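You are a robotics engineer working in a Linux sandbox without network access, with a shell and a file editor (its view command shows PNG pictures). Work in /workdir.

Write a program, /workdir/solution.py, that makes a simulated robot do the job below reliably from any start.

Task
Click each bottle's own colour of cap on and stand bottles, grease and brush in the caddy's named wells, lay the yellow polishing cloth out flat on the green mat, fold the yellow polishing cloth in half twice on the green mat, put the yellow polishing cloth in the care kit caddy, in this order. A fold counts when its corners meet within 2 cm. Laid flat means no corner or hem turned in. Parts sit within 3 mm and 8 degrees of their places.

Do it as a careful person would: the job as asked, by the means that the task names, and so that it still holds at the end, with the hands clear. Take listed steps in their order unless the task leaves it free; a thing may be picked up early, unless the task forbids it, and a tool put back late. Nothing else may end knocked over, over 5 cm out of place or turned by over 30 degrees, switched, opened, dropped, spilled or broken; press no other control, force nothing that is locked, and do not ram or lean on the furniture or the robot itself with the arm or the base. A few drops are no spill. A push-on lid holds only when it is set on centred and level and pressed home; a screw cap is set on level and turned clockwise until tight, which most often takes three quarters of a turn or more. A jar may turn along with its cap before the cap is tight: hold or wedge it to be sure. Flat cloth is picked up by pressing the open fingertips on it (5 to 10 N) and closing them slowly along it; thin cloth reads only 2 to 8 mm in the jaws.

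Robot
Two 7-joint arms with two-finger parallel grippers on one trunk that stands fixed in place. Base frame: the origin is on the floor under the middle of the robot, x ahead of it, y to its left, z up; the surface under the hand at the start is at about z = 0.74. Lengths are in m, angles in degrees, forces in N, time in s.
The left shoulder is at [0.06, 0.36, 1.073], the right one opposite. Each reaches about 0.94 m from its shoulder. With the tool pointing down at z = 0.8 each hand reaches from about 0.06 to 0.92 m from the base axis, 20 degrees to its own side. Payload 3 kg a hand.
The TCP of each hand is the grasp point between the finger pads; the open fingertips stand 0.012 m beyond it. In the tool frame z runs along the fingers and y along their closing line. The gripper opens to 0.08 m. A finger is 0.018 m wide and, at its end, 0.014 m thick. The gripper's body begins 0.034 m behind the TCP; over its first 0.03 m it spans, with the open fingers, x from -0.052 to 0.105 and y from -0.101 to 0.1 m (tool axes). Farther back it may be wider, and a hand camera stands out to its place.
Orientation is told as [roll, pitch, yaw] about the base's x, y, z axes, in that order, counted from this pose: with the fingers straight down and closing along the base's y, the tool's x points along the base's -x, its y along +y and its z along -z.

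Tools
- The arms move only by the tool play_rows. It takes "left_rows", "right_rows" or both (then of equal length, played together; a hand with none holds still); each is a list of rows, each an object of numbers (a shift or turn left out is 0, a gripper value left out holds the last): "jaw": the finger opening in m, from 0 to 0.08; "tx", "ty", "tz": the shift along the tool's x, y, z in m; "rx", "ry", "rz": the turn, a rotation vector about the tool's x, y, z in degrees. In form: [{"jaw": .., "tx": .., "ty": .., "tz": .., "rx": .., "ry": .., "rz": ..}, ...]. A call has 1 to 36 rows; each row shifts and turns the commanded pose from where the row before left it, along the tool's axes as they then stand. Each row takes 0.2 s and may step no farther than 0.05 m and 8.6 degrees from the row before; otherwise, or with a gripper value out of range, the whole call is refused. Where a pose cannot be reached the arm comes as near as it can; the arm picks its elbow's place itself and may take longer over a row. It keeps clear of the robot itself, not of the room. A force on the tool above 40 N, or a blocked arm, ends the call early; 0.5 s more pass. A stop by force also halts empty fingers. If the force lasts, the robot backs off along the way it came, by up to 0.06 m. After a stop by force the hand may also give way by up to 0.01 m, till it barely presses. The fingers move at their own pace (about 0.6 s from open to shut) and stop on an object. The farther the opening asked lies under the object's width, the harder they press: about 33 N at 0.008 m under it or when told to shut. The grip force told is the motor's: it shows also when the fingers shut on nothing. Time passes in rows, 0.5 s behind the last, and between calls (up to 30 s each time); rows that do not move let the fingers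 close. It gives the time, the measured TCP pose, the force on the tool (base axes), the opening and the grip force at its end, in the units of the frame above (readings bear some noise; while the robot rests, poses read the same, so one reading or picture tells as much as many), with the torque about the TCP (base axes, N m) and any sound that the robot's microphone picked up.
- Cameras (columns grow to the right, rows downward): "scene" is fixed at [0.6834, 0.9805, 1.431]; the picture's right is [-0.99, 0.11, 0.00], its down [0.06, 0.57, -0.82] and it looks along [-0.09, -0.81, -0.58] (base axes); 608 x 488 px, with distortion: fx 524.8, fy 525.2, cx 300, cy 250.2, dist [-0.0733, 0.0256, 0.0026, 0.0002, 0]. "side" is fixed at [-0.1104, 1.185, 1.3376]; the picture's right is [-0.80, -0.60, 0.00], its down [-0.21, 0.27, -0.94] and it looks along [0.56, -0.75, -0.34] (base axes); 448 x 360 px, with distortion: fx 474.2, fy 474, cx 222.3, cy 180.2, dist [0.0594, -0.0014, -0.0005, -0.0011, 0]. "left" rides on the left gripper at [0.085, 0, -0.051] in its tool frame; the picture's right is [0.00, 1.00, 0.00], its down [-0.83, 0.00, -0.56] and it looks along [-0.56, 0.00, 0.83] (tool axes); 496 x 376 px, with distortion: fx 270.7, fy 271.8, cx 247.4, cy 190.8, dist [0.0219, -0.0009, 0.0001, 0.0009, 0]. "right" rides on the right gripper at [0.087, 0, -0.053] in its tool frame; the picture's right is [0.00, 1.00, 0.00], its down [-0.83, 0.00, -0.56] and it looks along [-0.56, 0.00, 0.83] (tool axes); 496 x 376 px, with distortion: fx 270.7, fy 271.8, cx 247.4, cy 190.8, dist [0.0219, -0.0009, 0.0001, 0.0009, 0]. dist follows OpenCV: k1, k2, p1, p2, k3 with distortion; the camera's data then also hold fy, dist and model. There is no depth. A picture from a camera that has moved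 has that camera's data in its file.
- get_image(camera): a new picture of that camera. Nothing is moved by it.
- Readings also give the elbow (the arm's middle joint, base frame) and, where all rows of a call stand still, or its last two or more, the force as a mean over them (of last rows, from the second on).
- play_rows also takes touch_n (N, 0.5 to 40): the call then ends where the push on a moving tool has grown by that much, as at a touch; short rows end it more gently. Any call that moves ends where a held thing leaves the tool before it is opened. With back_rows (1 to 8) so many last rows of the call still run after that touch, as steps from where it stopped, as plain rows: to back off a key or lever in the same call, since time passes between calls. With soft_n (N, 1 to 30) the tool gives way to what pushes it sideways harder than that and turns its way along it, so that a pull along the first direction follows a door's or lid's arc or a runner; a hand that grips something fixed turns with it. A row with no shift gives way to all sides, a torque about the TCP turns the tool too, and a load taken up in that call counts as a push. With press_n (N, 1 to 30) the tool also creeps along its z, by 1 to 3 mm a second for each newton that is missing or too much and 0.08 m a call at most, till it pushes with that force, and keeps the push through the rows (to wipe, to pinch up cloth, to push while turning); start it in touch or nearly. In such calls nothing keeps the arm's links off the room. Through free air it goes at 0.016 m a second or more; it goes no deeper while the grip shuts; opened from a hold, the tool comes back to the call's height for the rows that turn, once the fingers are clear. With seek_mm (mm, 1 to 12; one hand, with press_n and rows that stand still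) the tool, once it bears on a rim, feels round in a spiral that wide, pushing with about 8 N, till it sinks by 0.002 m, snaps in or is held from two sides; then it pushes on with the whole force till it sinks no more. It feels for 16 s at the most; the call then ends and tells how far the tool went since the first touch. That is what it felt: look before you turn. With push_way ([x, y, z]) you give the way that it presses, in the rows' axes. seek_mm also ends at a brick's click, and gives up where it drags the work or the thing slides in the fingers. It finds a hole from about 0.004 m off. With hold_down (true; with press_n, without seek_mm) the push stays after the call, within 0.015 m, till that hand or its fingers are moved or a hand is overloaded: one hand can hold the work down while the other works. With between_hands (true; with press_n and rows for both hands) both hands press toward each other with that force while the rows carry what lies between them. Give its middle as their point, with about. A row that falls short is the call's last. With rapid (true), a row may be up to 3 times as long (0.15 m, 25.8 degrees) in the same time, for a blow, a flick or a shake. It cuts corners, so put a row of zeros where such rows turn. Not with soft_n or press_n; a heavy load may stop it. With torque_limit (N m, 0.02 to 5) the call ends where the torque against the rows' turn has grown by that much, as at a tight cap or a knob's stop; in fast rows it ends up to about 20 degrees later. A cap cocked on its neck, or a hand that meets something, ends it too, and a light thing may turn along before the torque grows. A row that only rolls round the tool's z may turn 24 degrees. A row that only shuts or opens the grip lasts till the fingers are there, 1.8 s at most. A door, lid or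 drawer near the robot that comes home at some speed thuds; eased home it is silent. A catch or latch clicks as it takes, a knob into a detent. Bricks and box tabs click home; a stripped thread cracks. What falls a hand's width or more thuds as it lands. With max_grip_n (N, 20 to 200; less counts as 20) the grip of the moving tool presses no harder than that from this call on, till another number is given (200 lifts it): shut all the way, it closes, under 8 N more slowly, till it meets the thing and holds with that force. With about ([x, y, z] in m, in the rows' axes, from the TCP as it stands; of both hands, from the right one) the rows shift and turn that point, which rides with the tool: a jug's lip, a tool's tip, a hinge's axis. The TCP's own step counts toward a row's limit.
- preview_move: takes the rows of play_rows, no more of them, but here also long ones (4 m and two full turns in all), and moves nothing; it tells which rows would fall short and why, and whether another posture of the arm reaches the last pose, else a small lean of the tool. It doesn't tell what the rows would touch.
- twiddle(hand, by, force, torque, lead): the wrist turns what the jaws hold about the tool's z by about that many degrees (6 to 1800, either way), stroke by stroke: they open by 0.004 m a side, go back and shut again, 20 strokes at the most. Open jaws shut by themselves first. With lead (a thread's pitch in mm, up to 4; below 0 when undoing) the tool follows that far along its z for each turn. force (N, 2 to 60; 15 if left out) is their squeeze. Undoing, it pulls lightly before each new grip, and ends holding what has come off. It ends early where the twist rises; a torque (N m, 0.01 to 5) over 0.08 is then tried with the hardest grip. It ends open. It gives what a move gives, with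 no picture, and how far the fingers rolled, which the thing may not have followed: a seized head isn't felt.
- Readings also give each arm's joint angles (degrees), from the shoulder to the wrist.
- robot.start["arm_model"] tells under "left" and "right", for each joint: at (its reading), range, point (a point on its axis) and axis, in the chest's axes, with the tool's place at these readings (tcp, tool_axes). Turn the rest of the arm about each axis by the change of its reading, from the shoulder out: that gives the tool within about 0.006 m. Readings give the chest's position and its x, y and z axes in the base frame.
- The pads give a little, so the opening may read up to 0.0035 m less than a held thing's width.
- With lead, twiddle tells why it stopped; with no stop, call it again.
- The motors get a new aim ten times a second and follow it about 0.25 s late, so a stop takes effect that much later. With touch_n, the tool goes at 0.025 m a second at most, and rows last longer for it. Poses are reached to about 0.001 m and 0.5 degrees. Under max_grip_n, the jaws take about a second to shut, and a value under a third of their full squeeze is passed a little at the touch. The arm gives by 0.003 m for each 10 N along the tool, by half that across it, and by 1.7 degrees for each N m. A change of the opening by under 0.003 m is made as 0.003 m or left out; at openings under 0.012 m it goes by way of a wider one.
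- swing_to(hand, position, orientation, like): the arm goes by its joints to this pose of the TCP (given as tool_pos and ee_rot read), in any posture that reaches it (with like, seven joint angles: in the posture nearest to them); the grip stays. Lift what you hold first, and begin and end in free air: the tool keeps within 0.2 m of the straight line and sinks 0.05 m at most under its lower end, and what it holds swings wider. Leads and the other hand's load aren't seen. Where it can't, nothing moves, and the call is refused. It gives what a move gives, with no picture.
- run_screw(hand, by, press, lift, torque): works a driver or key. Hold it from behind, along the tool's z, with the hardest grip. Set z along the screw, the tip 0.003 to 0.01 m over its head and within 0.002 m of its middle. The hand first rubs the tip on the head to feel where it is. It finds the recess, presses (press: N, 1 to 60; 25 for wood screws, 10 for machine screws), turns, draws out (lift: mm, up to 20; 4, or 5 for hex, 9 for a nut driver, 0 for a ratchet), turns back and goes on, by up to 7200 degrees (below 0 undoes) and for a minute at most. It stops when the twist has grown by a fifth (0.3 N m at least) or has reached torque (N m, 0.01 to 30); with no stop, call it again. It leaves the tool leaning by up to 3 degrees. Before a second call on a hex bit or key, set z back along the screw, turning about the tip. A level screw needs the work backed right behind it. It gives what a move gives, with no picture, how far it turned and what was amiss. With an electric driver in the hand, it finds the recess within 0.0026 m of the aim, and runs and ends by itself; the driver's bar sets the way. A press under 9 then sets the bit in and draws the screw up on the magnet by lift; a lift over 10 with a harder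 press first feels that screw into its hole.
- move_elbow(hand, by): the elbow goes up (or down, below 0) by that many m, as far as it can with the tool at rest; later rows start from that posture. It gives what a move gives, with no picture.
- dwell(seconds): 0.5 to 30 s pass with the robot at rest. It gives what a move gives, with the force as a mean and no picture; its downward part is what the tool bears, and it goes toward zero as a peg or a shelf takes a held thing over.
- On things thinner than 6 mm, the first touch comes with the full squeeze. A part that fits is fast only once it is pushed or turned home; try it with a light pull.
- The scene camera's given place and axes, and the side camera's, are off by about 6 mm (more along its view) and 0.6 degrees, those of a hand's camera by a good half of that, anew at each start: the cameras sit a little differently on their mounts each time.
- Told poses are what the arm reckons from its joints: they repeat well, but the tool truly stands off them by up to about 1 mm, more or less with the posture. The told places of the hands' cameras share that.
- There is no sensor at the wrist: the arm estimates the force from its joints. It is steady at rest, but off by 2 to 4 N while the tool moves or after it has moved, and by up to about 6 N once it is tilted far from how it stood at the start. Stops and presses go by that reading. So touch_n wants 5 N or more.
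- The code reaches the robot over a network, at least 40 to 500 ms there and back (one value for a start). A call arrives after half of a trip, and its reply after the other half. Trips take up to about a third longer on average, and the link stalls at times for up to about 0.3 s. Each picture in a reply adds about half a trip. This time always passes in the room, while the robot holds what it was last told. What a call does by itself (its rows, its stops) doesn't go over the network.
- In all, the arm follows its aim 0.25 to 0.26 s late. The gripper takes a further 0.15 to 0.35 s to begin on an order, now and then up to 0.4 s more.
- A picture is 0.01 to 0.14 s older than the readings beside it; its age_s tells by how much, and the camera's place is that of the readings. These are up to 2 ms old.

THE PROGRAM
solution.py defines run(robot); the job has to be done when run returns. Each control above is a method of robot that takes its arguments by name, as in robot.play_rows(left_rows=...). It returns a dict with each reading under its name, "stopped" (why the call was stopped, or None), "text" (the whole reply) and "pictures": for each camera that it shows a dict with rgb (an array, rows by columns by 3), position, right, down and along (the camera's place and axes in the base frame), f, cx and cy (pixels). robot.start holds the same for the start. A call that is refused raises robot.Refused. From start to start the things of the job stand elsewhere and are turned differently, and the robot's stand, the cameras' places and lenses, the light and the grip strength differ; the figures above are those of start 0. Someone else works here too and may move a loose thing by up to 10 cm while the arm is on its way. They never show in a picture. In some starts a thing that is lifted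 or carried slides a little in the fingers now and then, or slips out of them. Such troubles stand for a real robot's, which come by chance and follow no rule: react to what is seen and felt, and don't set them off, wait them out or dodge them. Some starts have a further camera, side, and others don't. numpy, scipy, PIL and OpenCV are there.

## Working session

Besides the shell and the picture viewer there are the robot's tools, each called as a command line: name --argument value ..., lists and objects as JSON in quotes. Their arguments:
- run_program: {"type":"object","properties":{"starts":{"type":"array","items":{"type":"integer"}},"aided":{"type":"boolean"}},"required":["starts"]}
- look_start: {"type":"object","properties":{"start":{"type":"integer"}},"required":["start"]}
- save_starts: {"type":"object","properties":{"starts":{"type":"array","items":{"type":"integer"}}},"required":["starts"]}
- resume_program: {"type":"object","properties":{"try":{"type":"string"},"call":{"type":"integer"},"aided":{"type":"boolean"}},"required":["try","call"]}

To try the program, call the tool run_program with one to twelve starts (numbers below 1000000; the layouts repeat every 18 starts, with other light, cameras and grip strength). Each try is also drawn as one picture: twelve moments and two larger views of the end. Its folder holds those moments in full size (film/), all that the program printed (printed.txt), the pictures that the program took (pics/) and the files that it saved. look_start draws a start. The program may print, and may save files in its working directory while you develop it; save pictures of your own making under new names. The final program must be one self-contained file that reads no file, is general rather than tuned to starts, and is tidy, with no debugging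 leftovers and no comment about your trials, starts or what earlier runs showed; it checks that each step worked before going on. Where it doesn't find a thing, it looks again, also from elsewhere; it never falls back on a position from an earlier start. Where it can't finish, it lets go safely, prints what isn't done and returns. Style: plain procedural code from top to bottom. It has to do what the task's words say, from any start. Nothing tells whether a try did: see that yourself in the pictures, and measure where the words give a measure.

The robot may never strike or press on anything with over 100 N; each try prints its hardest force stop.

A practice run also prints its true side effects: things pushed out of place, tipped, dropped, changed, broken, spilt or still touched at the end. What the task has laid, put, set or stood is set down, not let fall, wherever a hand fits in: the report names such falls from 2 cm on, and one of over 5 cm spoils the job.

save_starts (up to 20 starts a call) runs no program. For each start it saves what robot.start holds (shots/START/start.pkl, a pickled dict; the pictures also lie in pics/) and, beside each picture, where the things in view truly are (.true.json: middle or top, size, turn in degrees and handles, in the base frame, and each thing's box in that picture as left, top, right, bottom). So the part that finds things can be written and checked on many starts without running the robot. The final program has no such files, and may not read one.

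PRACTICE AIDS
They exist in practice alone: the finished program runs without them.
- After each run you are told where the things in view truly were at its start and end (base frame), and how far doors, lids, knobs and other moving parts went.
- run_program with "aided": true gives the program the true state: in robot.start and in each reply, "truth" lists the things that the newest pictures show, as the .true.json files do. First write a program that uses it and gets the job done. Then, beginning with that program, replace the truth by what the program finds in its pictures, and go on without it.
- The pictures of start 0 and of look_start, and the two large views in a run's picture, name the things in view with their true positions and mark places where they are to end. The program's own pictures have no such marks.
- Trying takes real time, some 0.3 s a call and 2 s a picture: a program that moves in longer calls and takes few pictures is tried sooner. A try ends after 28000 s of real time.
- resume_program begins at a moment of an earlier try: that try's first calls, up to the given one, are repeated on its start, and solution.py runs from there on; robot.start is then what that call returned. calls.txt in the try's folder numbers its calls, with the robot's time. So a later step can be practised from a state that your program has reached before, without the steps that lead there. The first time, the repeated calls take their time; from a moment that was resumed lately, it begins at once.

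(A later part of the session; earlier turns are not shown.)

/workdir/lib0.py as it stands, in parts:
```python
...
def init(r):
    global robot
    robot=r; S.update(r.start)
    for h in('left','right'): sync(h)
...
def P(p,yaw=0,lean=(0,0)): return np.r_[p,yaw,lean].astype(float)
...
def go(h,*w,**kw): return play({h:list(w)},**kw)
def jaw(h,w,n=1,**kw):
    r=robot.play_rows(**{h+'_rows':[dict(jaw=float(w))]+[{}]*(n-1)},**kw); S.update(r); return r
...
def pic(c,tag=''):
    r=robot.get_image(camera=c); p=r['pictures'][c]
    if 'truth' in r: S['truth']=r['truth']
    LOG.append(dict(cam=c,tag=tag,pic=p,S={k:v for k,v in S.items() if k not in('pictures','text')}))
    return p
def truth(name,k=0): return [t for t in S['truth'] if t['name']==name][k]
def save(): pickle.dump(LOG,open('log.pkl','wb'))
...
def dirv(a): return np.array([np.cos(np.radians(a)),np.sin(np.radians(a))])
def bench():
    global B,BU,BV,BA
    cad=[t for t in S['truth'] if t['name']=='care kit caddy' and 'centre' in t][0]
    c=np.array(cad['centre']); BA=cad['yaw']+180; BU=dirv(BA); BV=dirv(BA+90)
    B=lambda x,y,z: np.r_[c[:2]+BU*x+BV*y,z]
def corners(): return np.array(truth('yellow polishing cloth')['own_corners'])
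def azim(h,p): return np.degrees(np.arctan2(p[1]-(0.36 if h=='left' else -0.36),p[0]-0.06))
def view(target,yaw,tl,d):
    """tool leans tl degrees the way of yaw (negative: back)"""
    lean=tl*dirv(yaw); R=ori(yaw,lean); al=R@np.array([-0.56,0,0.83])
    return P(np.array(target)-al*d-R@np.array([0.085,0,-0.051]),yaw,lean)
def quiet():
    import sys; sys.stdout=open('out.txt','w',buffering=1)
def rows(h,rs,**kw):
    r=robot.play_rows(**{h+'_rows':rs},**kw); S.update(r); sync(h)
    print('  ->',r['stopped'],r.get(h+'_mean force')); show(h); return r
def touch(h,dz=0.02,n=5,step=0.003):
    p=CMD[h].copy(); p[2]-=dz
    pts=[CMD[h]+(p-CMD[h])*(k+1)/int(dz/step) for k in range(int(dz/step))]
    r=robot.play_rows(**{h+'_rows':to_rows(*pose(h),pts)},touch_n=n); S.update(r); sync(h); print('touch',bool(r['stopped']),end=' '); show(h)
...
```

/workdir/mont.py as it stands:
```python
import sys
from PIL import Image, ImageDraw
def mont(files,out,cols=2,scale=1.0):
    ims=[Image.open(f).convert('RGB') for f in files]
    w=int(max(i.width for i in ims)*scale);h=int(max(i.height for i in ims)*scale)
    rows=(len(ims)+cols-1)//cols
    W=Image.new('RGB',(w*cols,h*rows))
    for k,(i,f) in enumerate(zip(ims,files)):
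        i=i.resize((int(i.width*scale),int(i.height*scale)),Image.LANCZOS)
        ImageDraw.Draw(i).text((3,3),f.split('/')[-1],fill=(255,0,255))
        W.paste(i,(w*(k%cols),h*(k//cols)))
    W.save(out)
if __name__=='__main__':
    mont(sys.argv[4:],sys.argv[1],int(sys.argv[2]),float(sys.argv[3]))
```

View /workdir/v/a.png

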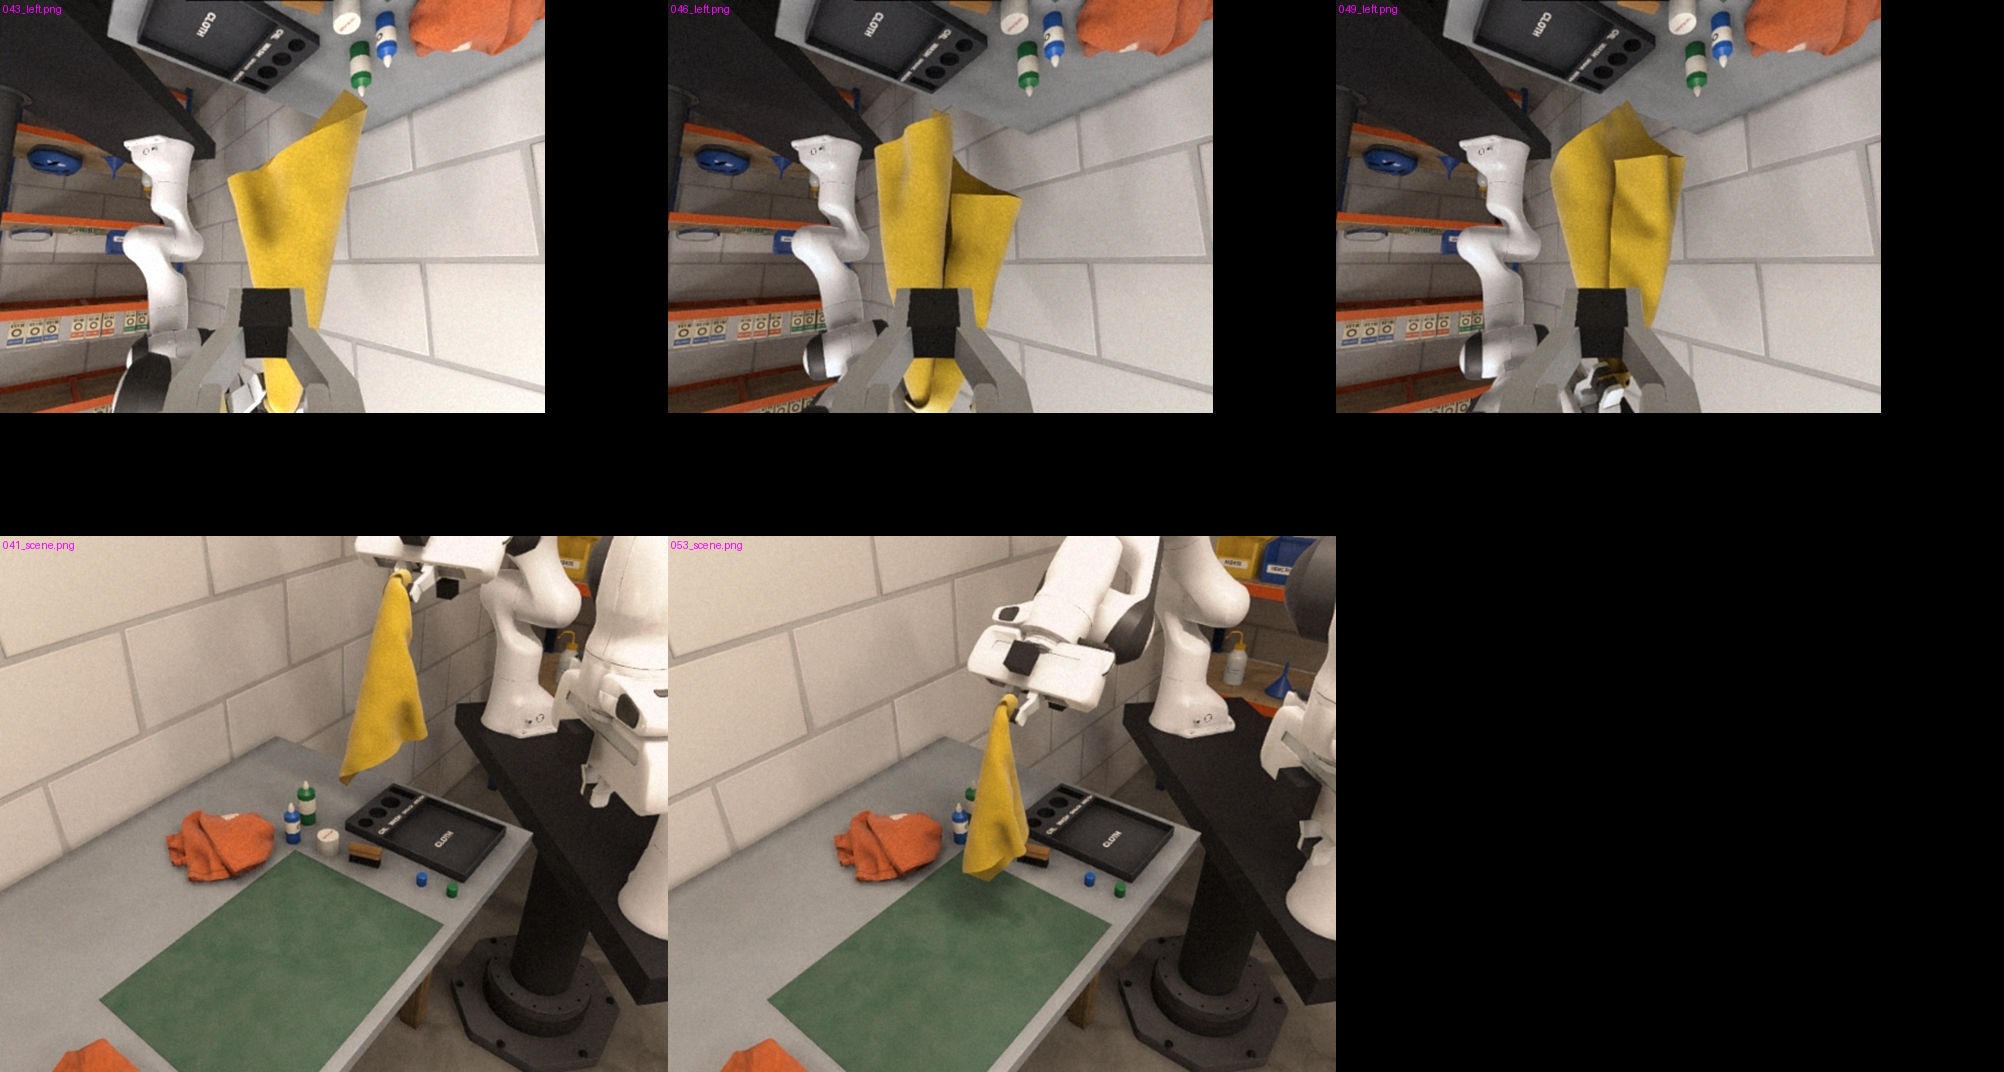

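```bash
cd /workdir; cat >> lib0.py <<'EOF'
SH={'left':np.array([0.06,0.36,1.073]),'right':np.array([0.06,-0.36,1.073])}
def need_lean(h,p,lim=0.700):
    r=np.linalg.norm(p[:2]-SH[h][:2])
    for t in range(0,80,2):
        c,s=np.cos(np.radians(t)),np.sin(np.radians(t))
        if np.hypot(r-0.088*c-0.207*s,p[2]+0.207*c-0.088*s-1.073)<lim: return t
    return 60
def RP(h,p,yaw,extra=0):
    p=np.array(p,float); return P(p,yaw,max(need_lean(h,p),extra)*dirv(azim(h,p)))
def pinch(h,xy,yaw,w=0.04,z0=0.78,press=0.0):
    p=np.r_[xy[:2],0.754]; g=RP(h,p,yaw); a=g.copy(); a[2]=0.86; b=g.copy(); b[2]=z0
    if CMD[h][2]<0.85: c=CMD[h].copy(); c[2]=0.86; go(h,c)
    a2=a.copy(); a2[2]=max(0.9,min(CMD[h][2],1.0))
    go(h,RP(h,a2[:3],yaw),a,b,jaw=w); touch(h,z0-0.745,step=0.004)
    rows(h,[dict(tz=press),dict(jaw=0.0),{}],max_grip_n=40)
def top(h,c,tag,d=0.33):
    az=azim(h,c)
    for tl in(-25,-15,-5,5,15):
        v=view(c,az,tl,d)
        if need_lean(h,v[:3])==0 and tl>=0 or np.linalg.norm(v[:2]-SH[h][:2])<0.74+0.004*tl: break
    go(h,v,jaw=0.08); return pic(h,tag)
PARK={'left':P([0.35,0.5,1.1],0),'right':P([0.35,-0.42,1.1],0)}
EOF
cat > e5.py <<'EOF'
def run(r):
    init(r); quiet(); bench(); t0=time.time()
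    c=np.array(truth('yellow polishing cloth')['centre'])
    go('left',PARK['left']); h='right'
    pinch(h,c+np.r_[0.02*BV,0],BA+90,w=0.05,z0=0.80)
    p=CMD[h][:3].copy(); p[2]=1.2
    az=azim(h,B(0.24,0,0))
    go(h,RP(h,p,BA+90),RP(h,B(0.24,-0.12,1.15),az+90),step=0.035)
    pic('scene'); c=corners(); L=CMD[h][2]-c[:,2].min(); print('hang',L,c)
    go(h,RP(h,B(0.24,-0.12,0.745+L),az+90),RP(h,B(0.24,-0.06,0.745+L-0.05),az+90),RP(h,B(0.24,0.14,0.775),az+90),step=0.025)
    jaw(h,0.04); p=CMD[h].copy(); p[2]+=0.1; go(h,p)
    s='left' if BA>20 else 'right'
    if s=='left': go(h,RP(h,B(0.0,0,1.1),az),PARK[h])
    top(s,B(0.26,0,0.745),'laid1'); c=corners(); print(c, time.time()-t0)
    k=c[np.argmax(-(c[:,:2]@BV))]; m=np.array(truth('yellow polishing cloth')['centre']); d=(m-k)[:2]; d/=np.linalg.norm(d)
    yaw=np.degrees(np.arctan2(d[1],d[0]))-90; az=azim(s,k); yaw=(yaw-az+90)%180-90+az
    pinch(s,k[:2]+0.015*d,yaw,w=0.04); pic(s,'grip')
    p=CMD[s][:3].copy(); p[2]=1.15
    az=azim(s,B(0.4,0,0))
    go(s,RP(s,p,yaw),RP(s,B(0.5,0.0,1.15),BA-90 if s=='left' else BA+90),step=0.035,hold=3); yaw=CMD[s][3]
    pic('scene'); c=corners(); L=CMD[s][2]-c[:,2].min(); print('hang',L,c)
    go(s,RP(s,B(0.5,0,0.745+L),yaw),RP(s,B(0.44,0,0.745+L-0.05),yaw),RP(s,B(0.22,0,0.775),yaw),step=0.025)
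    jaw(s,0.04); p=CMD[s].copy(); p[2]+=0.1; go(s,p)
    top(s,B(0.36,0,0.745),'laid2'); c=corners(); print(c, time.time()-t0)
    save()
EOF
cat lib0.py e5.py > solution.py
```

```text
(no output)
```

run_program --starts '[0,4,7,13]' --aided true

```text
start 0: the program ran to its end; ended at 60 s after 23 calls; force stops 0; side effects: none; picture: runs/008_start0/film.png
truly, at the start (base frame, m): oil bottle middle [0.67, 0.079, 0.784], turned -101.0 degrees; wash bottle middle [0.637, 0.018, 0.789], turned -35.0 degrees; grease tub middle [0.605, 0.12, 0.759], turned -133.0 degrees; chain brush middle [0.541, 0.165, 0.758], turned -118.0 degrees; bottle cap middle [0.451, 0.236, 0.75], turned 122.0 degrees; bottle cap middle [0.406, 0.271, 0.75], turned 111.0 degrees; yellow polishing cloth middle [0.589, -0.128, 0.756], its own corners [[0.588, -0.158, 0.741], [0.513, -0.096, 0.741], [0.575, -0.187, 0.772], [0.7, -0.217, 0.741]], 27% lying open; green mat top [0.709, 0.38, 0.742], turned 135.0 degrees; care kit caddy top [0.377, 0.121, 0.744], turned -135.0 degrees; care kit caddy middle [0.408, 0.09, 0.751], turned -135.0 degrees
truly, at the end (base frame, m): oil bottle middle [0.67, 0.079, 0.784], turned -101.0 degrees; wash bottle middle [0.637, 0.018, 0.789], turned -35.0 degrees; grease tub middle [0.605, 0.12, 0.759], turned -133.0 degrees; chain brush middle [0.541, 0.165, 0.758], turned -118.0 degrees; bottle cap middle [0.451, 0.236, 0.75], turned 122.0 degrees; bottle cap middle [0.406, 0.271, 0.75], turned 111.0 degrees; yellow polishing cloth middle [0.658, 0.33, 0.757], its own corners [[0.756, 0.311, 0.743], [0.727, 0.457, 0.743], [0.601, 0.364, 0.779], [0.568, 0.286, 0.764]], 36% lying open; green mat top [0.709, 0.38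, 0.742], turned 135.0 degrees; care kit caddy top [0.377, 0.121, 0.744], turned -135.0 degrees; orange t-shirt middle [0.799, 0.089, 0.762], its own corners (two of the hem, then the upper outer ends) [[0.818, 0.141, 0.743], [0.8, 0.082, 0.742], [0.732, 0.11, 0.741], [0.911, 0.039, 0.741]], the middle of its top edge [0.792, 0.032, 0.742], 22% lying open; care kit caddy middle [0.408, 0.09, 0.751], turned -135.0 degrees

start 4: the program ran to its end; ended at 60 s after 23 calls; force stops 0; side effects: none; picture: runs/008_start4/film.png
truly, at the start (base frame, m): oil bottle middle [0.797, -0.101, 0.784], turned -41.0 degrees; wash bottle middle [0.719, 0.009, 0.789], turned 12.0 degrees; grease tub middle [0.65, 0.063, 0.759], turned -115.0 degrees; chain brush middle [0.55, 0.169, 0.758], turned -133.0 degrees; bottle cap middle [0.602, 0.113, 0.75], turned -6.0 degrees; bottle cap middle [0.472, 0.238, 0.75], turned 24.0 degrees; yellow polishing cloth middle [0.673, -0.162, 0.756], its own corners [[0.66, -0.191, 0.741], [0.603, -0.105, 0.741], [0.601, -0.195, 0.776], [0.763, -0.276, 0.744]], 27% lying open; green mat top [0.78, 0.309, 0.742], turned 135.0 degrees; care kit caddy top [0.448, 0.05, 0.744], turned -135.0 degrees; care kit caddy middle [0.479, 0.019, 0.751], turned -135.0 degrees; orange t-shirt middle [0.87, 0.019, 0.762], its own corners (two of the hem, then the upper outer ends) [[0.889, 0.071, 0.743], [0.871, 0.012, 0.742], [0.803, 0.039, 0.741], [0.982, -0.032, 0.741]], the middle of its top edge [0.862, -0.038, 0.742], 22% lying open
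truly, at the end (base frame, m): oil bottle middle [0.797, -0.101, 0.784], turned -41.0 degrees; wash bottle middle [0.719, 0.009, 0.789], turned 12.0 degrees; grease tub middle [0.65, 0.063, 0.759], turned -115.0 degrees; chain brush middle [0.55, 0.169, 0.758], turned -133.0 degrees; bottle cap middle [0.602, 0.113, 0.75], turned -6.0 degrees; bottle cap middle [0.472, 0.238, 0.75], turned 24.0 degrees; yellow polishing cloth middle [0.731, 0.273, 0.757], its own corners [[0.72, 0.279, 0.743], [0.859, 0.383, 0.743], [0.628, 0.303, 0.743], [0.611, 0.153, 0.753]], 41% lying open; green mat top [0.78, 0.309, 0.742], turned 135.0 degrees; care kit caddy top [0.448, 0.05, 0.744], turned -135.0 degrees; orange t-shirt middle [0.87, 0.019, 0.762], its own corners (two of the hem, then the upper outer ends) [[0.889, 0.071, 0.743], [0.871, 0.012, 0.742], [0.803, 0.039, 0.741], [0.982, -0.032, 0.741]], the middle of its top edge [0.862, -0.038, 0.742], 22% lying open; care kit caddy middle [0.479, 0.019, 0.751], turned -135.0 degrees

start 7: the program ran to its end; ended at 60 s after 23 calls; force stops 1, the hardest at 40 N; side effects: none; picture: runs/008_start7/film.png
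truly, at the start (base frame, m): oil bottle middle [0.652, 0.134, 0.784], turned 133.0 degrees; wash bottle middle [0.695, 0.043, 0.789], turned 23.0 degrees; grease tub middle [0.584, 0.177, 0.759], turned -141.0 degrees; chain brush middle [0.506, 0.232, 0.758], turned -135.0 degrees; bottle cap middle [0.546, 0.283, 0.75], turned -92.0 degrees; bottle cap middle [0.485, 0.319, 0.75], turned -60.0 degrees; yellow polishing cloth middle [0.647, -0.129, 0.755], its own corners [[0.639, -0.154, 0.741], [0.584, -0.071, 0.741], [0.601, -0.197, 0.752], [0.744, -0.243, 0.741]], 30% lying open; green mat top [0.744, 0.415, 0.742], turned 135.0 degrees; care kit caddy top [0.413, 0.156, 0.744], turned -135.0 degrees; care kit caddy middle [0.443, 0.125, 0.751], turned -135.0 degrees; orange t-shirt middle [0.834, 0.125, 0.762], its own corners (two of the hem, then the upper outer ends) [[0.854, 0.177, 0.743], [0.836, 0.118, 0.742], [0.768, 0.145, 0.741], [0.947, 0.074, 0.741]], the middle of its top edge [0.827, 0.068, 0.742], 22% lying open
truly, at the end (base frame, m): oil bottle middle [0.652, 0.134, 0.784], turned 133.0 degrees; wash bottle middle [0.695, 0.043, 0.789], turned 23.0 degrees; grease tub middle [0.584, 0.177, 0.759], turned -141.0 degrees; chain brush middle [0.506, 0.232, 0.758], turned -135.0 degrees; bottle cap middle [0.546, 0.283, 0.75], turned -92.0 degrees; bottle cap middle [0.49, 0.334, 0.75], turned -75.0 degrees; yellow polishing cloth middle [0.717, 0.371, 0.754], its own corners [[0.577, 0.278, 0.747], [0.709, 0.43, 0.745], [0.821, 0.365, 0.743], [0.698, 0.423, 0.744]], 37% lying open; green mat top [0.744, 0.415, 0.742], turned 135.0 degrees; care kit caddy top [0.413, 0.156, 0.744], turned -135.0 degrees; orange t-shirt middle [0.834,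 0.125, 0.762], its own corners (two of the hem, then the upper outer ends) [[0.854, 0.177, 0.743], [0.836, 0.118, 0.742], [0.768, 0.145, 0.741], [0.947, 0.074, 0.741]], the middle of its top edge [0.827, 0.068, 0.742], 22% lying open; care kit caddy middle [0.443, 0.125, 0.751], turned -135.0 degrees

start 13: the program ran to its end; ended at 54 s after 22 calls; force stops 0; side effects: none; picture: runs/008_start13/film.png
truly, at the start (base frame, m): oil bottle middle [0.501, -0.307, 0.784], turned -174.0 degrees; wash bottle middle [0.473, -0.364, 0.789], turned -130.0 degrees; grease tub middle [0.489, -0.241, 0.759], turned -170.0 degrees; chain brush middle [0.474, -0.086, 0.758], turned 170.0 degrees; bottle cap middle [0.519, -0.046, 0.75], turned -172.0 degrees; bottle cap middle [0.519, -0.176, 0.75], turned 72.0 degrees; yellow polishing cloth middle [0.362, -0.442, 0.755], its own corners [[0.345, -0.456, 0.741], [0.361, -0.363, 0.741], [0.28, -0.47, 0.767], [0.361, -0.592, 0.741]], 29% lying open; green mat top [0.77, -0.182, 0.742], turned 90.0 degrees; care kit caddy top [0.352, -0.131, 0.744], turned -180.0 degrees; orange t-shirt middle [0.628, -0.452, 0.762], its own corners (two of the hem, then the upper outer ends) [[0.679, -0.428, 0.743], [0.624, -0.458, 0.742], [0.596, -0.39, 0.741], [0.672, -0.567, 0.741]], the middle of its top edge [0.583, -0.487, 0.742], 22% lying open; care kit caddy middle [0.352, -0.175, 0.751], turned -180.0 degrees
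truly, at the end (base frame, m): oil bottle middle [0.501, -0.307, 0.784], turned -174.0 degrees; wash bottle middle [0.473, -0.364, 0.789], turned -130.0 degrees; grease tub middle [0.489, -0.241, 0.759], turned -170.0 degrees; chain brush middle [0.474, -0.086, 0.758], turned 170.0 degrees; bottle cap middle [0.519, -0.046, 0.75], turned -172.0 degrees; bottle cap middle [0.519, -0.176, 0.75], turned 72.0 degrees; yellow polishing cloth middle [0.711, -0.177, 0.75], its own corners [[0.661, -0.213, 0.743], [0.869, -0.155, 0.744], [0.75, -0.124, 0.743], [0.568, -0.177, 0.754]], 54% lying open; green mat top [0.77, -0.182, 0.742], turned 90.0 degrees; care kit caddy top [0.352, -0.131, 0.744], turned -180.0 degrees; orange t-shirt middle [0.628, -0.452, 0.762], its own corners (two of the hem, then the upper outer ends) [[0.679, -0.428, 0.743], [0.624, -0.458, 0.742], [0.596, -0.39, 0.741], [0.672, -0.567, 0.741]], the middle of its top edge [0.583, -0.487, 0.742], 22% lying open; care kit caddy middle [0.352, -0.175, 0.751], turned -180.0 degrees
```

```bash
cd /workdir; for R in runs/008*; do echo $R; cut -c1-100 $R/out.txt | grep -v '^left_\|^chest'; done;  python3 mont.py v/a.png 5 0.8 $(ls runs/008*/pics/*.png | grep -v 000_)
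```

```text
runs/008_start0
touch True right [0.5758, -0.1135, 0.76] [-0.2, 0.0, 135.3] F [-1.4, -1.4, 1.4] w 0.05 0.6 q [16.4, 
  -> None [-0.76, -0.92, 4.29]
right [0.5757, -0.1123, 0.7638] [-0.3, 0.3, 135.4] F [-0.4, -0.5, 7.4] w 0.0083 28.9 q [16.6, 35.3, 
hang 0.14700000000000002 [[0.691 0.144 1.128]
 [0.592 0.194 1.104]
 [0.69  0.129 1.108]
 [0.727 0.161 1.003]]
[[0.5   0.324 0.748]
 [0.415 0.368 0.721]
 [0.504 0.29  0.754]
 [0.593 0.257 0.743]] 121.68916821479797
touch True left [0.5823, 0.2668, 0.7571] [0.0, 0.1, 46.4] F [0.1, -0.7, 2.2] w 0.04 0.0 q [11.0, 31.
  -> None [-0.14, -0.69, 1.93]
left [0.5822, 0.2669, 0.7572] [0.0, 0.1, 46.4] F [-0.3, -0.6, 1.7] w 0.0019 33.2 q [11.0, 31.7, -0.7
hang 0.31499999999999995 [[0.823 0.387 0.876]
 [0.747 0.481 0.835]
 [0.724 0.487 0.995]
 [0.748 0.455 1.075]]
[[0.756 0.311 0.743]
 [0.727 0.457 0.743]
 [0.601 0.364 0.779]
 [0.568 0.286 0.764]] 169.7494215965271
runs/008_start13
touch True right [0.3624, -0.422, 0.7618] [-0.2, 0.1, 89.9] F [1.1, 0.1, 3.6] w 0.05 0.0 q [-9.6, 15
  -> None [1.48, 0.5, 4.04]
right [0.362, -0.4225, 0.7617] [-0.2, 0.1, 89.9] F [2.1, 0.6, 3.9] w 0.0024 39.7 q [-9.9, 15.5, 5.7,
hang 0.2679999999999999 [[ 0.593 -0.238  0.916]
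 [ 0.537 -0.257  1.1  ]
 [ 0.608 -0.358  1.011]
 [ 0.663 -0.296  0.882]]
[[ 0.622 -0.182  0.743]
 [ 0.546 -0.027  0.742]
 [ 0.612 -0.172  0.756]
 [ 0.648 -0.259  0.743]] 102.13690829277039
touch True right [0.6424, -0.2455, 0.7555] [0.2, -0.1, 20.6] F [-0.1, 0.1, 2.1] w 0.0399 0.1 q [24.6
  -> None [0.12, 0.34, 2.14]
right [0.6423, -0.2452, 0.7558] [-0.2, 0.0, 20.6] F [0.0, 0.6, 2.1] w 0.0024 40.0 q [25.2, 39.4, -13
hang 0.3709999999999999 [[ 0.803 -0.218  0.911]
 [ 0.847 -0.169  0.779]
 [ 0.905 -0.161  0.913]
 [ 0.857 -0.174  1.137]]
[[ 0.661 -0.213  0.743]
 [ 0.869 -0.155  0.744]
 [ 0.75  -0.124  0.743]
 [ 0.568 -0.177  0.754]] 150.54919958114624
runs/008_start4
touch True right [0.6592, -0.1476, 0.7589] [-0.2, 0.1, 135.3] F [-0.4, 1.6, 2.1] w 0.0499 0.0 q [9.9
  -> None [0.03, 1.74, 3.8]
right [0.6591, -0.147, 0.7613] [-0.1, 0.1, 135.3] F [0.6, 1.9, 6.1] w 0.0086 26.4 q [9.9, 43.1, 9.7,
hang 0.1259999999999999 [[0.754 0.078 1.117]
 [0.674 0.156 1.119]
 [0.721 0.079 1.106]
 [0.808 0.02  1.024]]
[[0.55  0.251 0.743]
 [0.488 0.346 0.732]
 [0.504 0.241 0.742]
 [0.671 0.177 0.747]] 126.14597868919373
touch True left [0.6599, 0.1865, 0.7572] [-0.2, 0.0, 48.5] F [0.1, 0.5, 1.0] w 0.04 0.1 q [18.9, 41.
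  -> None [0.12, 0.53, 1.1]
left [0.6598, 0.1867, 0.7572] [-0.2, 0.0, 48.4] F [0.1, 0.5, 0.4] w 0.0026 26.2 q [18.8, 41.6, -2.7,
hang 0.35499999999999987 [[0.796 0.365 0.911]
 [0.887 0.394 0.795]
 [0.813 0.422 0.906]
 [0.832 0.369 1.163]]
[[0.72  0.279 0.743]
 [0.859 0.383 0.743]
 [0.628 0.303 0.743]
 [0.611 0.153 0.753]] 176.44228959083557
runs/008_start7
touch True right [0.6333, -0.1145, 0.7623] [-0.4, -0.1, 135.0] F [1.2, -0.3, 2.4] w 0.0502 0.2 q [11
  -> None [0.5, -0.51, 2.59]
right [0.6326, -0.1142, 0.7629] [-0.2, -0.2, 135.0] F [0.1, -0.6, 3.2] w 0.0073 20.7 q [11.5, 41.6, 
hang 0.23099999999999987 [[0.757 0.199 0.919]
 [0.643 0.228 1.066]
 [0.689 0.182 1.093]
 [0.733 0.129 0.962]]
STOP stopped in row 22 (right hand): the force on the tool passed its limit at 40 N (the readings ar
[[0.721 0.287 0.745]
 [0.491 0.38  0.743]
 [0.515 0.337 0.743]
 [0.663 0.234 0.743]] 111.168612241745
touch True left [0.707, 0.294, 0.7578] [0.1, -0.1, 64.3] F [0.0, -0.1, 3.3] w 0.0399 0.0 q [9.3, 44.
  -> None [-0.35, -0.2, 3.93]
left [0.7069, 0.2939, 0.7579] [0.1, -0.1, 64.3] F [-0.5, -0.3, 4.1] w 0.0017 35.9 q [9.4, 44.9, -3.6
hang 0.3619999999999999 [[0.796 0.48  1.14 ]
 [0.812 0.504 0.886]
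 [0.804 0.397 0.788]
 [0.753 0.497 0.9  ]]
[[0.577 0.278 0.747]
 [0.709 0.43  0.745]
 [0.821 0.365 0.743]
 [0.698 0.423 0.744]] 158.30337285995483
```

View /workdir/v/a.png

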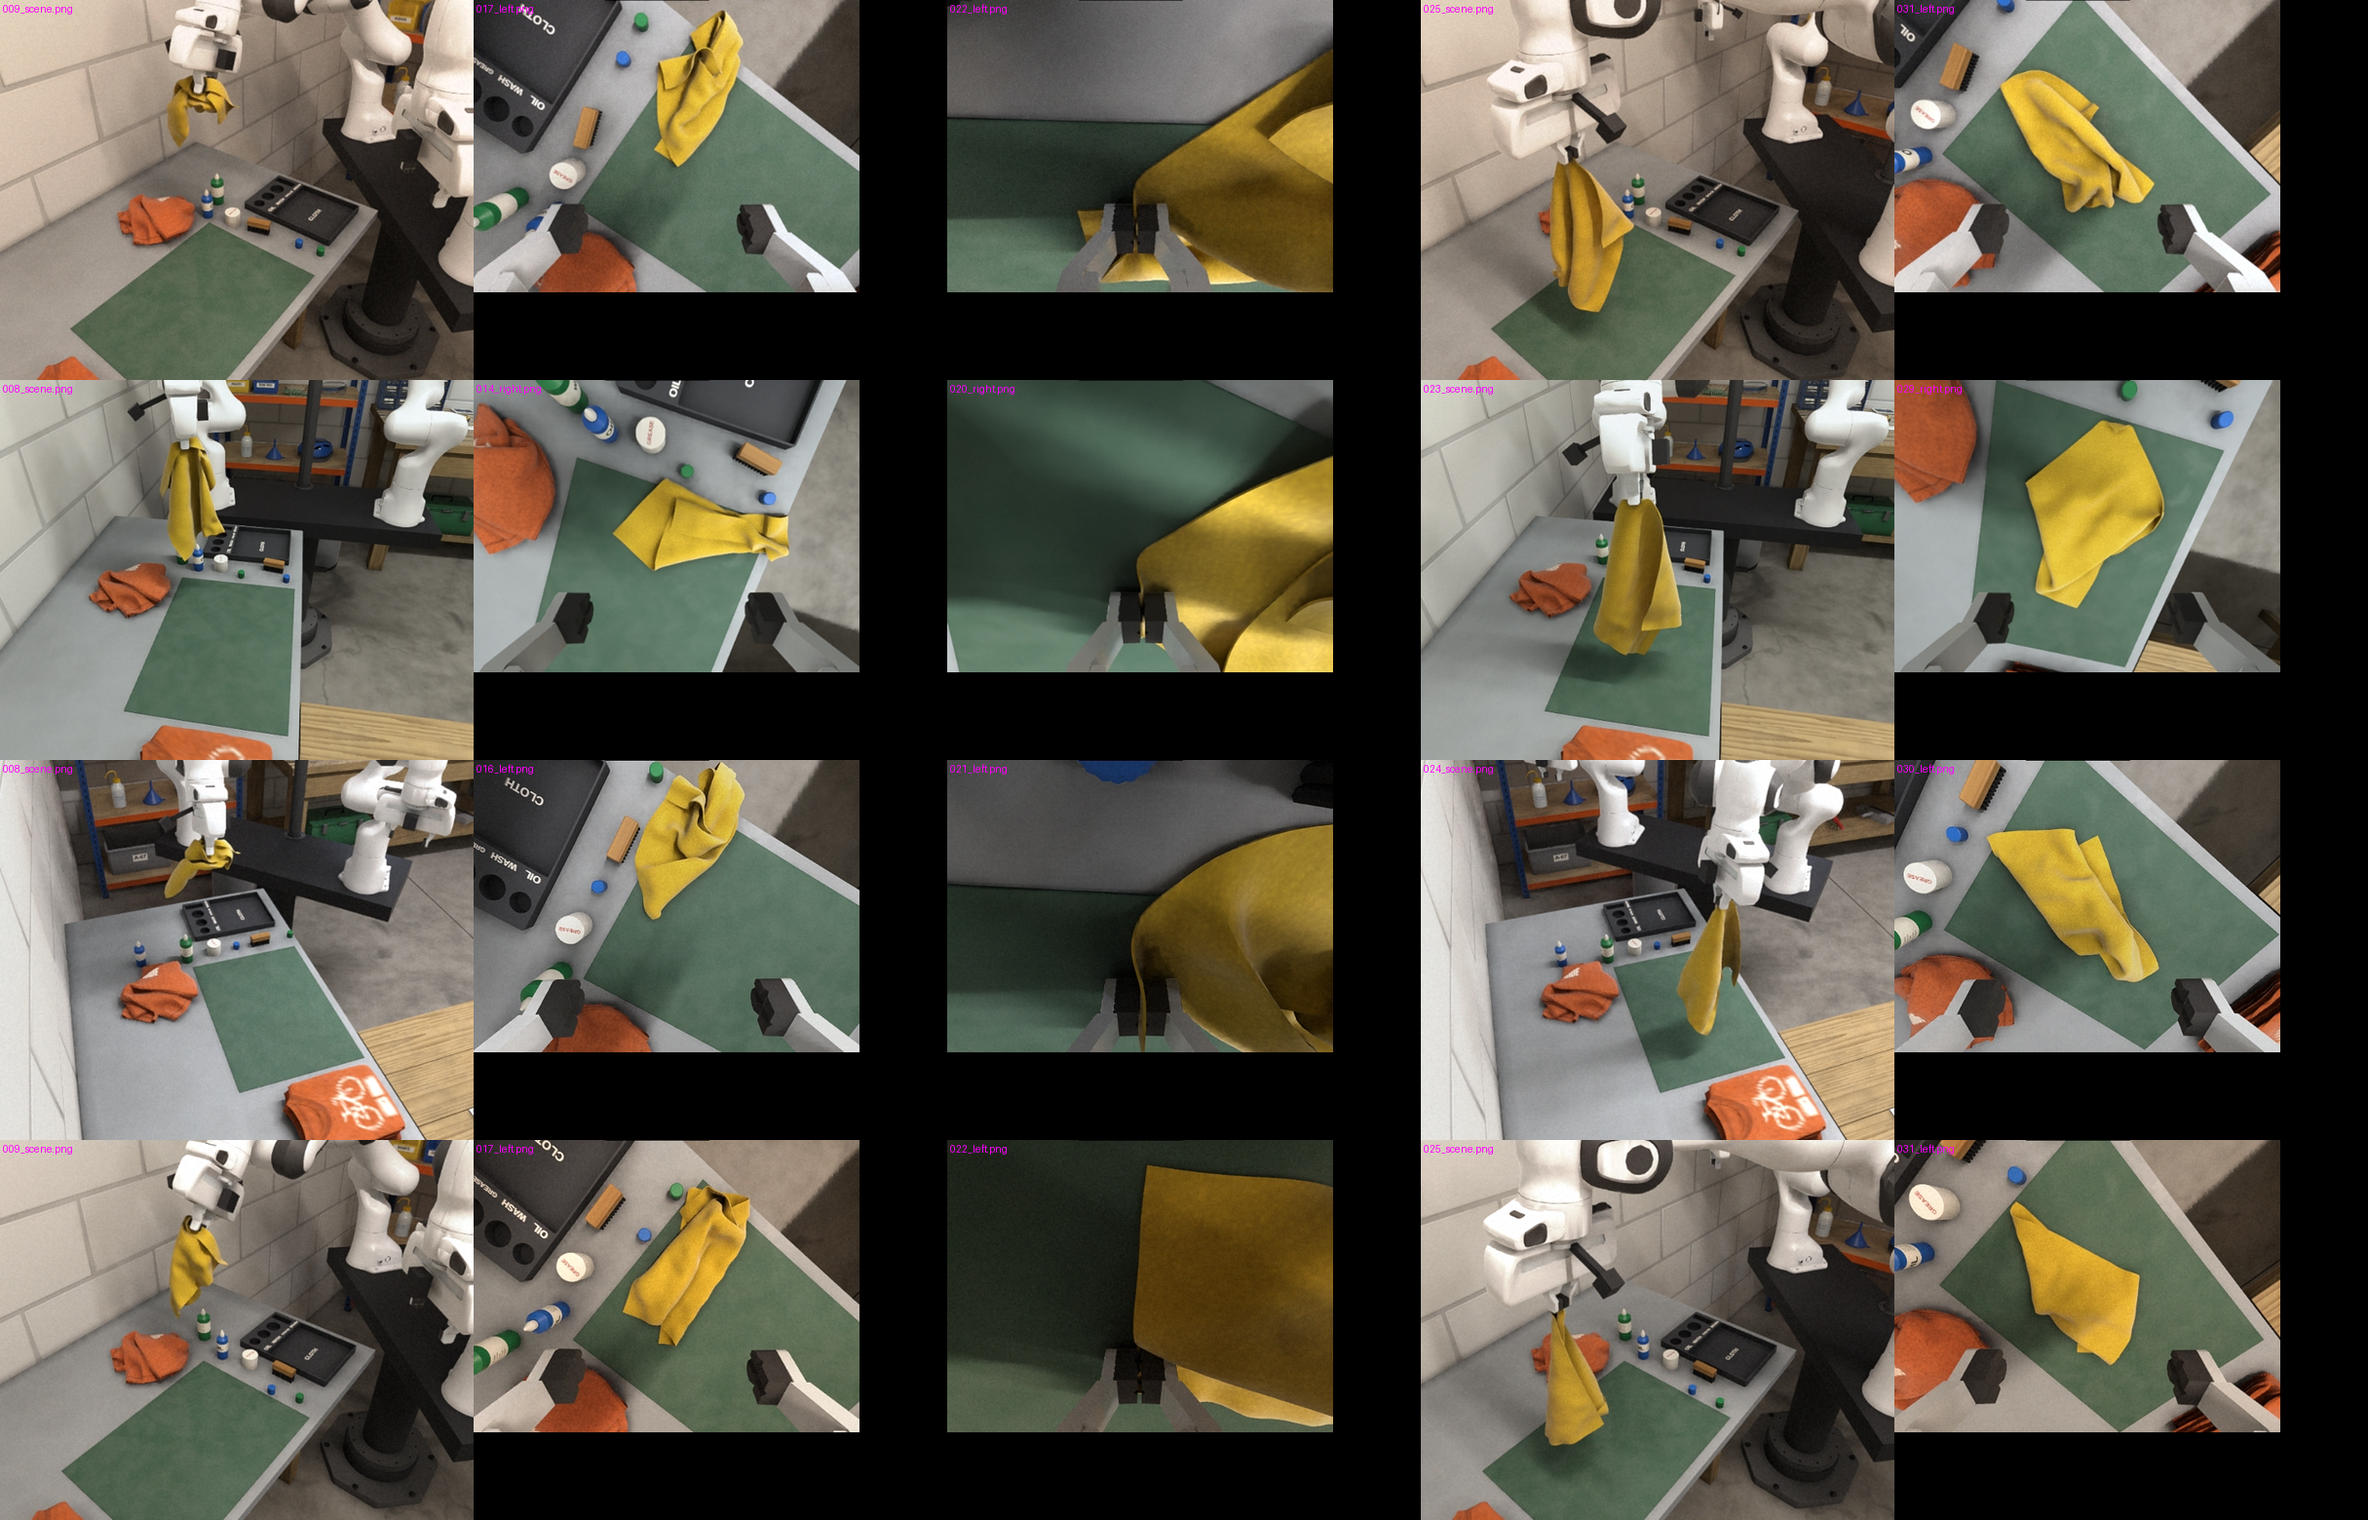

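```bash
cd /workdir; cat > vis0.py <<'EOF'
def project(pic,pts):
    d=np.asarray(pts,float)-pic['position']; z=np.maximum(d@pic['along'],1e-3); x=d@pic['right']/z; y=d@pic['down']/z
    k1,k2,p1,p2,k3=pic['dist']; r2=np.minimum(x*x+y*y,4); g=1+k1*r2+k2*r2**2+k3*r2**3
    return np.stack([pic['cx']+pic['f']*(x*g+2*p1*x*y+p2*(r2+2*x*x)),pic['cy']+pic['fy']*(y*g+p1*(r2+2*y*y)+2*p2*x*y)],-1)
def rays(pic,px):
    K=np.array([[pic['f'],0,pic['cx']],[0,pic['fy'],pic['cy']],[0,0,1]])
    n=cv2.undistortPoints(np.asarray(px,float).reshape(-1,1,2),K,np.asarray(pic['dist'],float)).reshape(-1,2)
    return n[:,:1]*pic['right']+n[:,1:]*pic['down']+pic['along']
def on_plane(pic,px,z):
    d=rays(pic,px); return pic['position']+d*((z-pic['position'][2])/d[:,2:])
def rectify(pic,img,origin,ax,ay,w,h,res,z):
    X,Y=np.meshgrid(np.arange(w)*res,np.arange(h)*res)
    pts=np.dstack([origin[0]+X*ax[0]+Y*ay[0],origin[1]+X*ax[1]+Y*ay[1],np.full(X.shape,z)])
    m=project(pic,pts).astype(np.float32); return cv2.remap(img,m[...,0],m[...,1],cv2.INTER_LINEAR)
EOF
cat > t1.py <<'EOF'
import pickle,json,numpy as np,cv2
exec(open('vis0.py').read())
np.set_printoptions(precision=2,suppress=True,linewidth=200)
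for i in range(18):
    s=pickle.load(open(f'shots/{i}/start.pkl','rb'))
    for cam in('scene','right'):
        p=s['pictures'][cam]; T=json.load(open(f'shots/{i}/pics/000_{cam}.true.json'))['things']; im=cv2.GaussianBlur(p['rgb'].astype(np.float32),(0,0),0.8)
        o=[]
        def at(P):
            x,y=project(p,P).round().astype(int)
            if not(0<=x<im.shape[1] and 0<=y<im.shape[0]): return None
            return im[y,x].astype(int).tolist()
        for t in T:
            n=t['name']
            if n=='green mat': o.append(('mat',at(t['top'])))
            if n=='yellow polishing cloth': o.append(('cloth',at(t['centre'])))
            if n=='chain brush': o.append(('br',at(np.array(t['centre'])+[0,0,0.018])))
            if n=='bottle cap': o.append(('cap',at(t['centre'])))
            if n=='care kit caddy' and 'centre' in t:
                a=np.radians(t['yaw']+180);u=np.array([np.cos(a),np.sin(a),0]);v=np.array([-u[1],u[0],0])
                o.append(('tab',at(np.array(t['centre'])+u*0.1-v*0.4-[0,0,0.011])));o.append(('shirt',at(np.array(t['centre'])+u*0.3-v*0.27+[0,0,0.01])))
        if i%2==0: print(i,cam,str(o).replace(' ','').replace("'",''))
EOF
python3 t1.py
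```

```text
0 scene [(br,[159,113,72]),(cap,[126,118,112]),(cap,[127,120,112]),(cloth,[99,69,21]),(mat,[86,102,80]),(tab,[143,134,123]),(shirt,[141,63,34])]
0 right [(br,None),(cap,None),(cap,None),(cloth,[127,95,34]),(mat,None),(tab,[129,122,115]),(shirt,[172,82,45])]
2 scene [(br,[131,91,49]),(cap,[27,55,98]),(cap,[35,83,47]),(cloth,[159,128,62]),(mat,[79,98,76]),(tab,[126,121,114]),(shirt,[119,49,26])]
2 right [(br,[107,79,49]),(cap,[53,80,124]),(cap,None),(cloth,[120,86,19]),(mat,[82,94,72]),(tab,[125,115,105]),(shirt,[174,84,49])]
4 scene [(br,[112,113,114]),(cap,[116,123,136]),(cap,[109,104,98]),(cloth,[97,77,36]),(mat,[93,122,105]),(tab,[138,139,141]),(shirt,[185,95,56])]
4 right [(br,None),(cap,[63,109,185]),(cap,None),(cloth,[128,102,29]),(mat,None),(tab,[188,192,197]),(shirt,[33,29,30])]
6 scene [(br,[154,107,57]),(cap,[43,85,144]),(cap,[42,96,54]),(cloth,[118,94,49]),(mat,[80,100,78]),(tab,[130,127,119]),(shirt,[177,86,48])]
6 right [(br,None),(cap,None),(cap,None),(cloth,[134,104,25]),(mat,None),(tab,[141,139,132]),(shirt,[207,111,68])]
8 scene [(br,[107,75,43]),(cap,[37,69,122]),(cap,[18,21,18]),(cloth,[65,48,15]),(mat,[58,78,65]),(tab,[103,98,96]),(shirt,[199,172,165])]
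8 right [(br,[167,123,78]),(cap,None),(cap,[56,119,72]),(cloth,[152,124,53]),(mat,None),(tab,[153,153,150]),(shirt,[224,120,75])]
10 scene [(br,[67,46,27]),(cap,[87,92,101]),(cap,[123,137,123]),(cloth,[211,171,56]),(mat,[89,111,90]),(tab,[139,136,131]),(shirt,[150,70,37])]
10 right [(br,[177,127,78]),(cap,[32,57,100]),(cap,None),(cloth,[109,79,24]),(mat,None),(tab,[160,154,147]),(shirt,[232,119,72])]
12 scene [(br,[80,59,36]),(cap,[59,74,93]),(cap,[38,67,42]),(cloth,[78,56,18]),(mat,[82,106,84]),(tab,[139,137,130]),(shirt,[142,75,47])]
12 right [(br,None),(cap,None),(cap,None),(cloth,[163,126,35]),(mat,None),(tab,[155,149,143]),(shirt,[27,25,24])]
14 scene [(br,[29,20,11]),(cap,[75,89,114]),(cap,[84,113,86]),(cloth,[80,57,16]),(mat,[70,90,69]),(tab,[125,120,113]),(shirt,[104,42,20])]
14 right [(br,None),(cap,None),(cap,None),(cloth,[198,166,46]),(mat,None),(tab,[159,160,154]),(shirt,[26,26,24])]
16 scene [(br,[120,110,91]),(cap,[42,57,78]),(cap,[42,65,42]),(cloth,[67,49,13]),(mat,[64,86,64]),(tab,[117,116,108]),(shirt,[117,56,31])]
16 right [(br,[153,107,56]),(cap,None),(cap,None),(cloth,[160,123,38]),(mat,None),(tab,[140,135,123]),(shirt,[123,116,103])]
```

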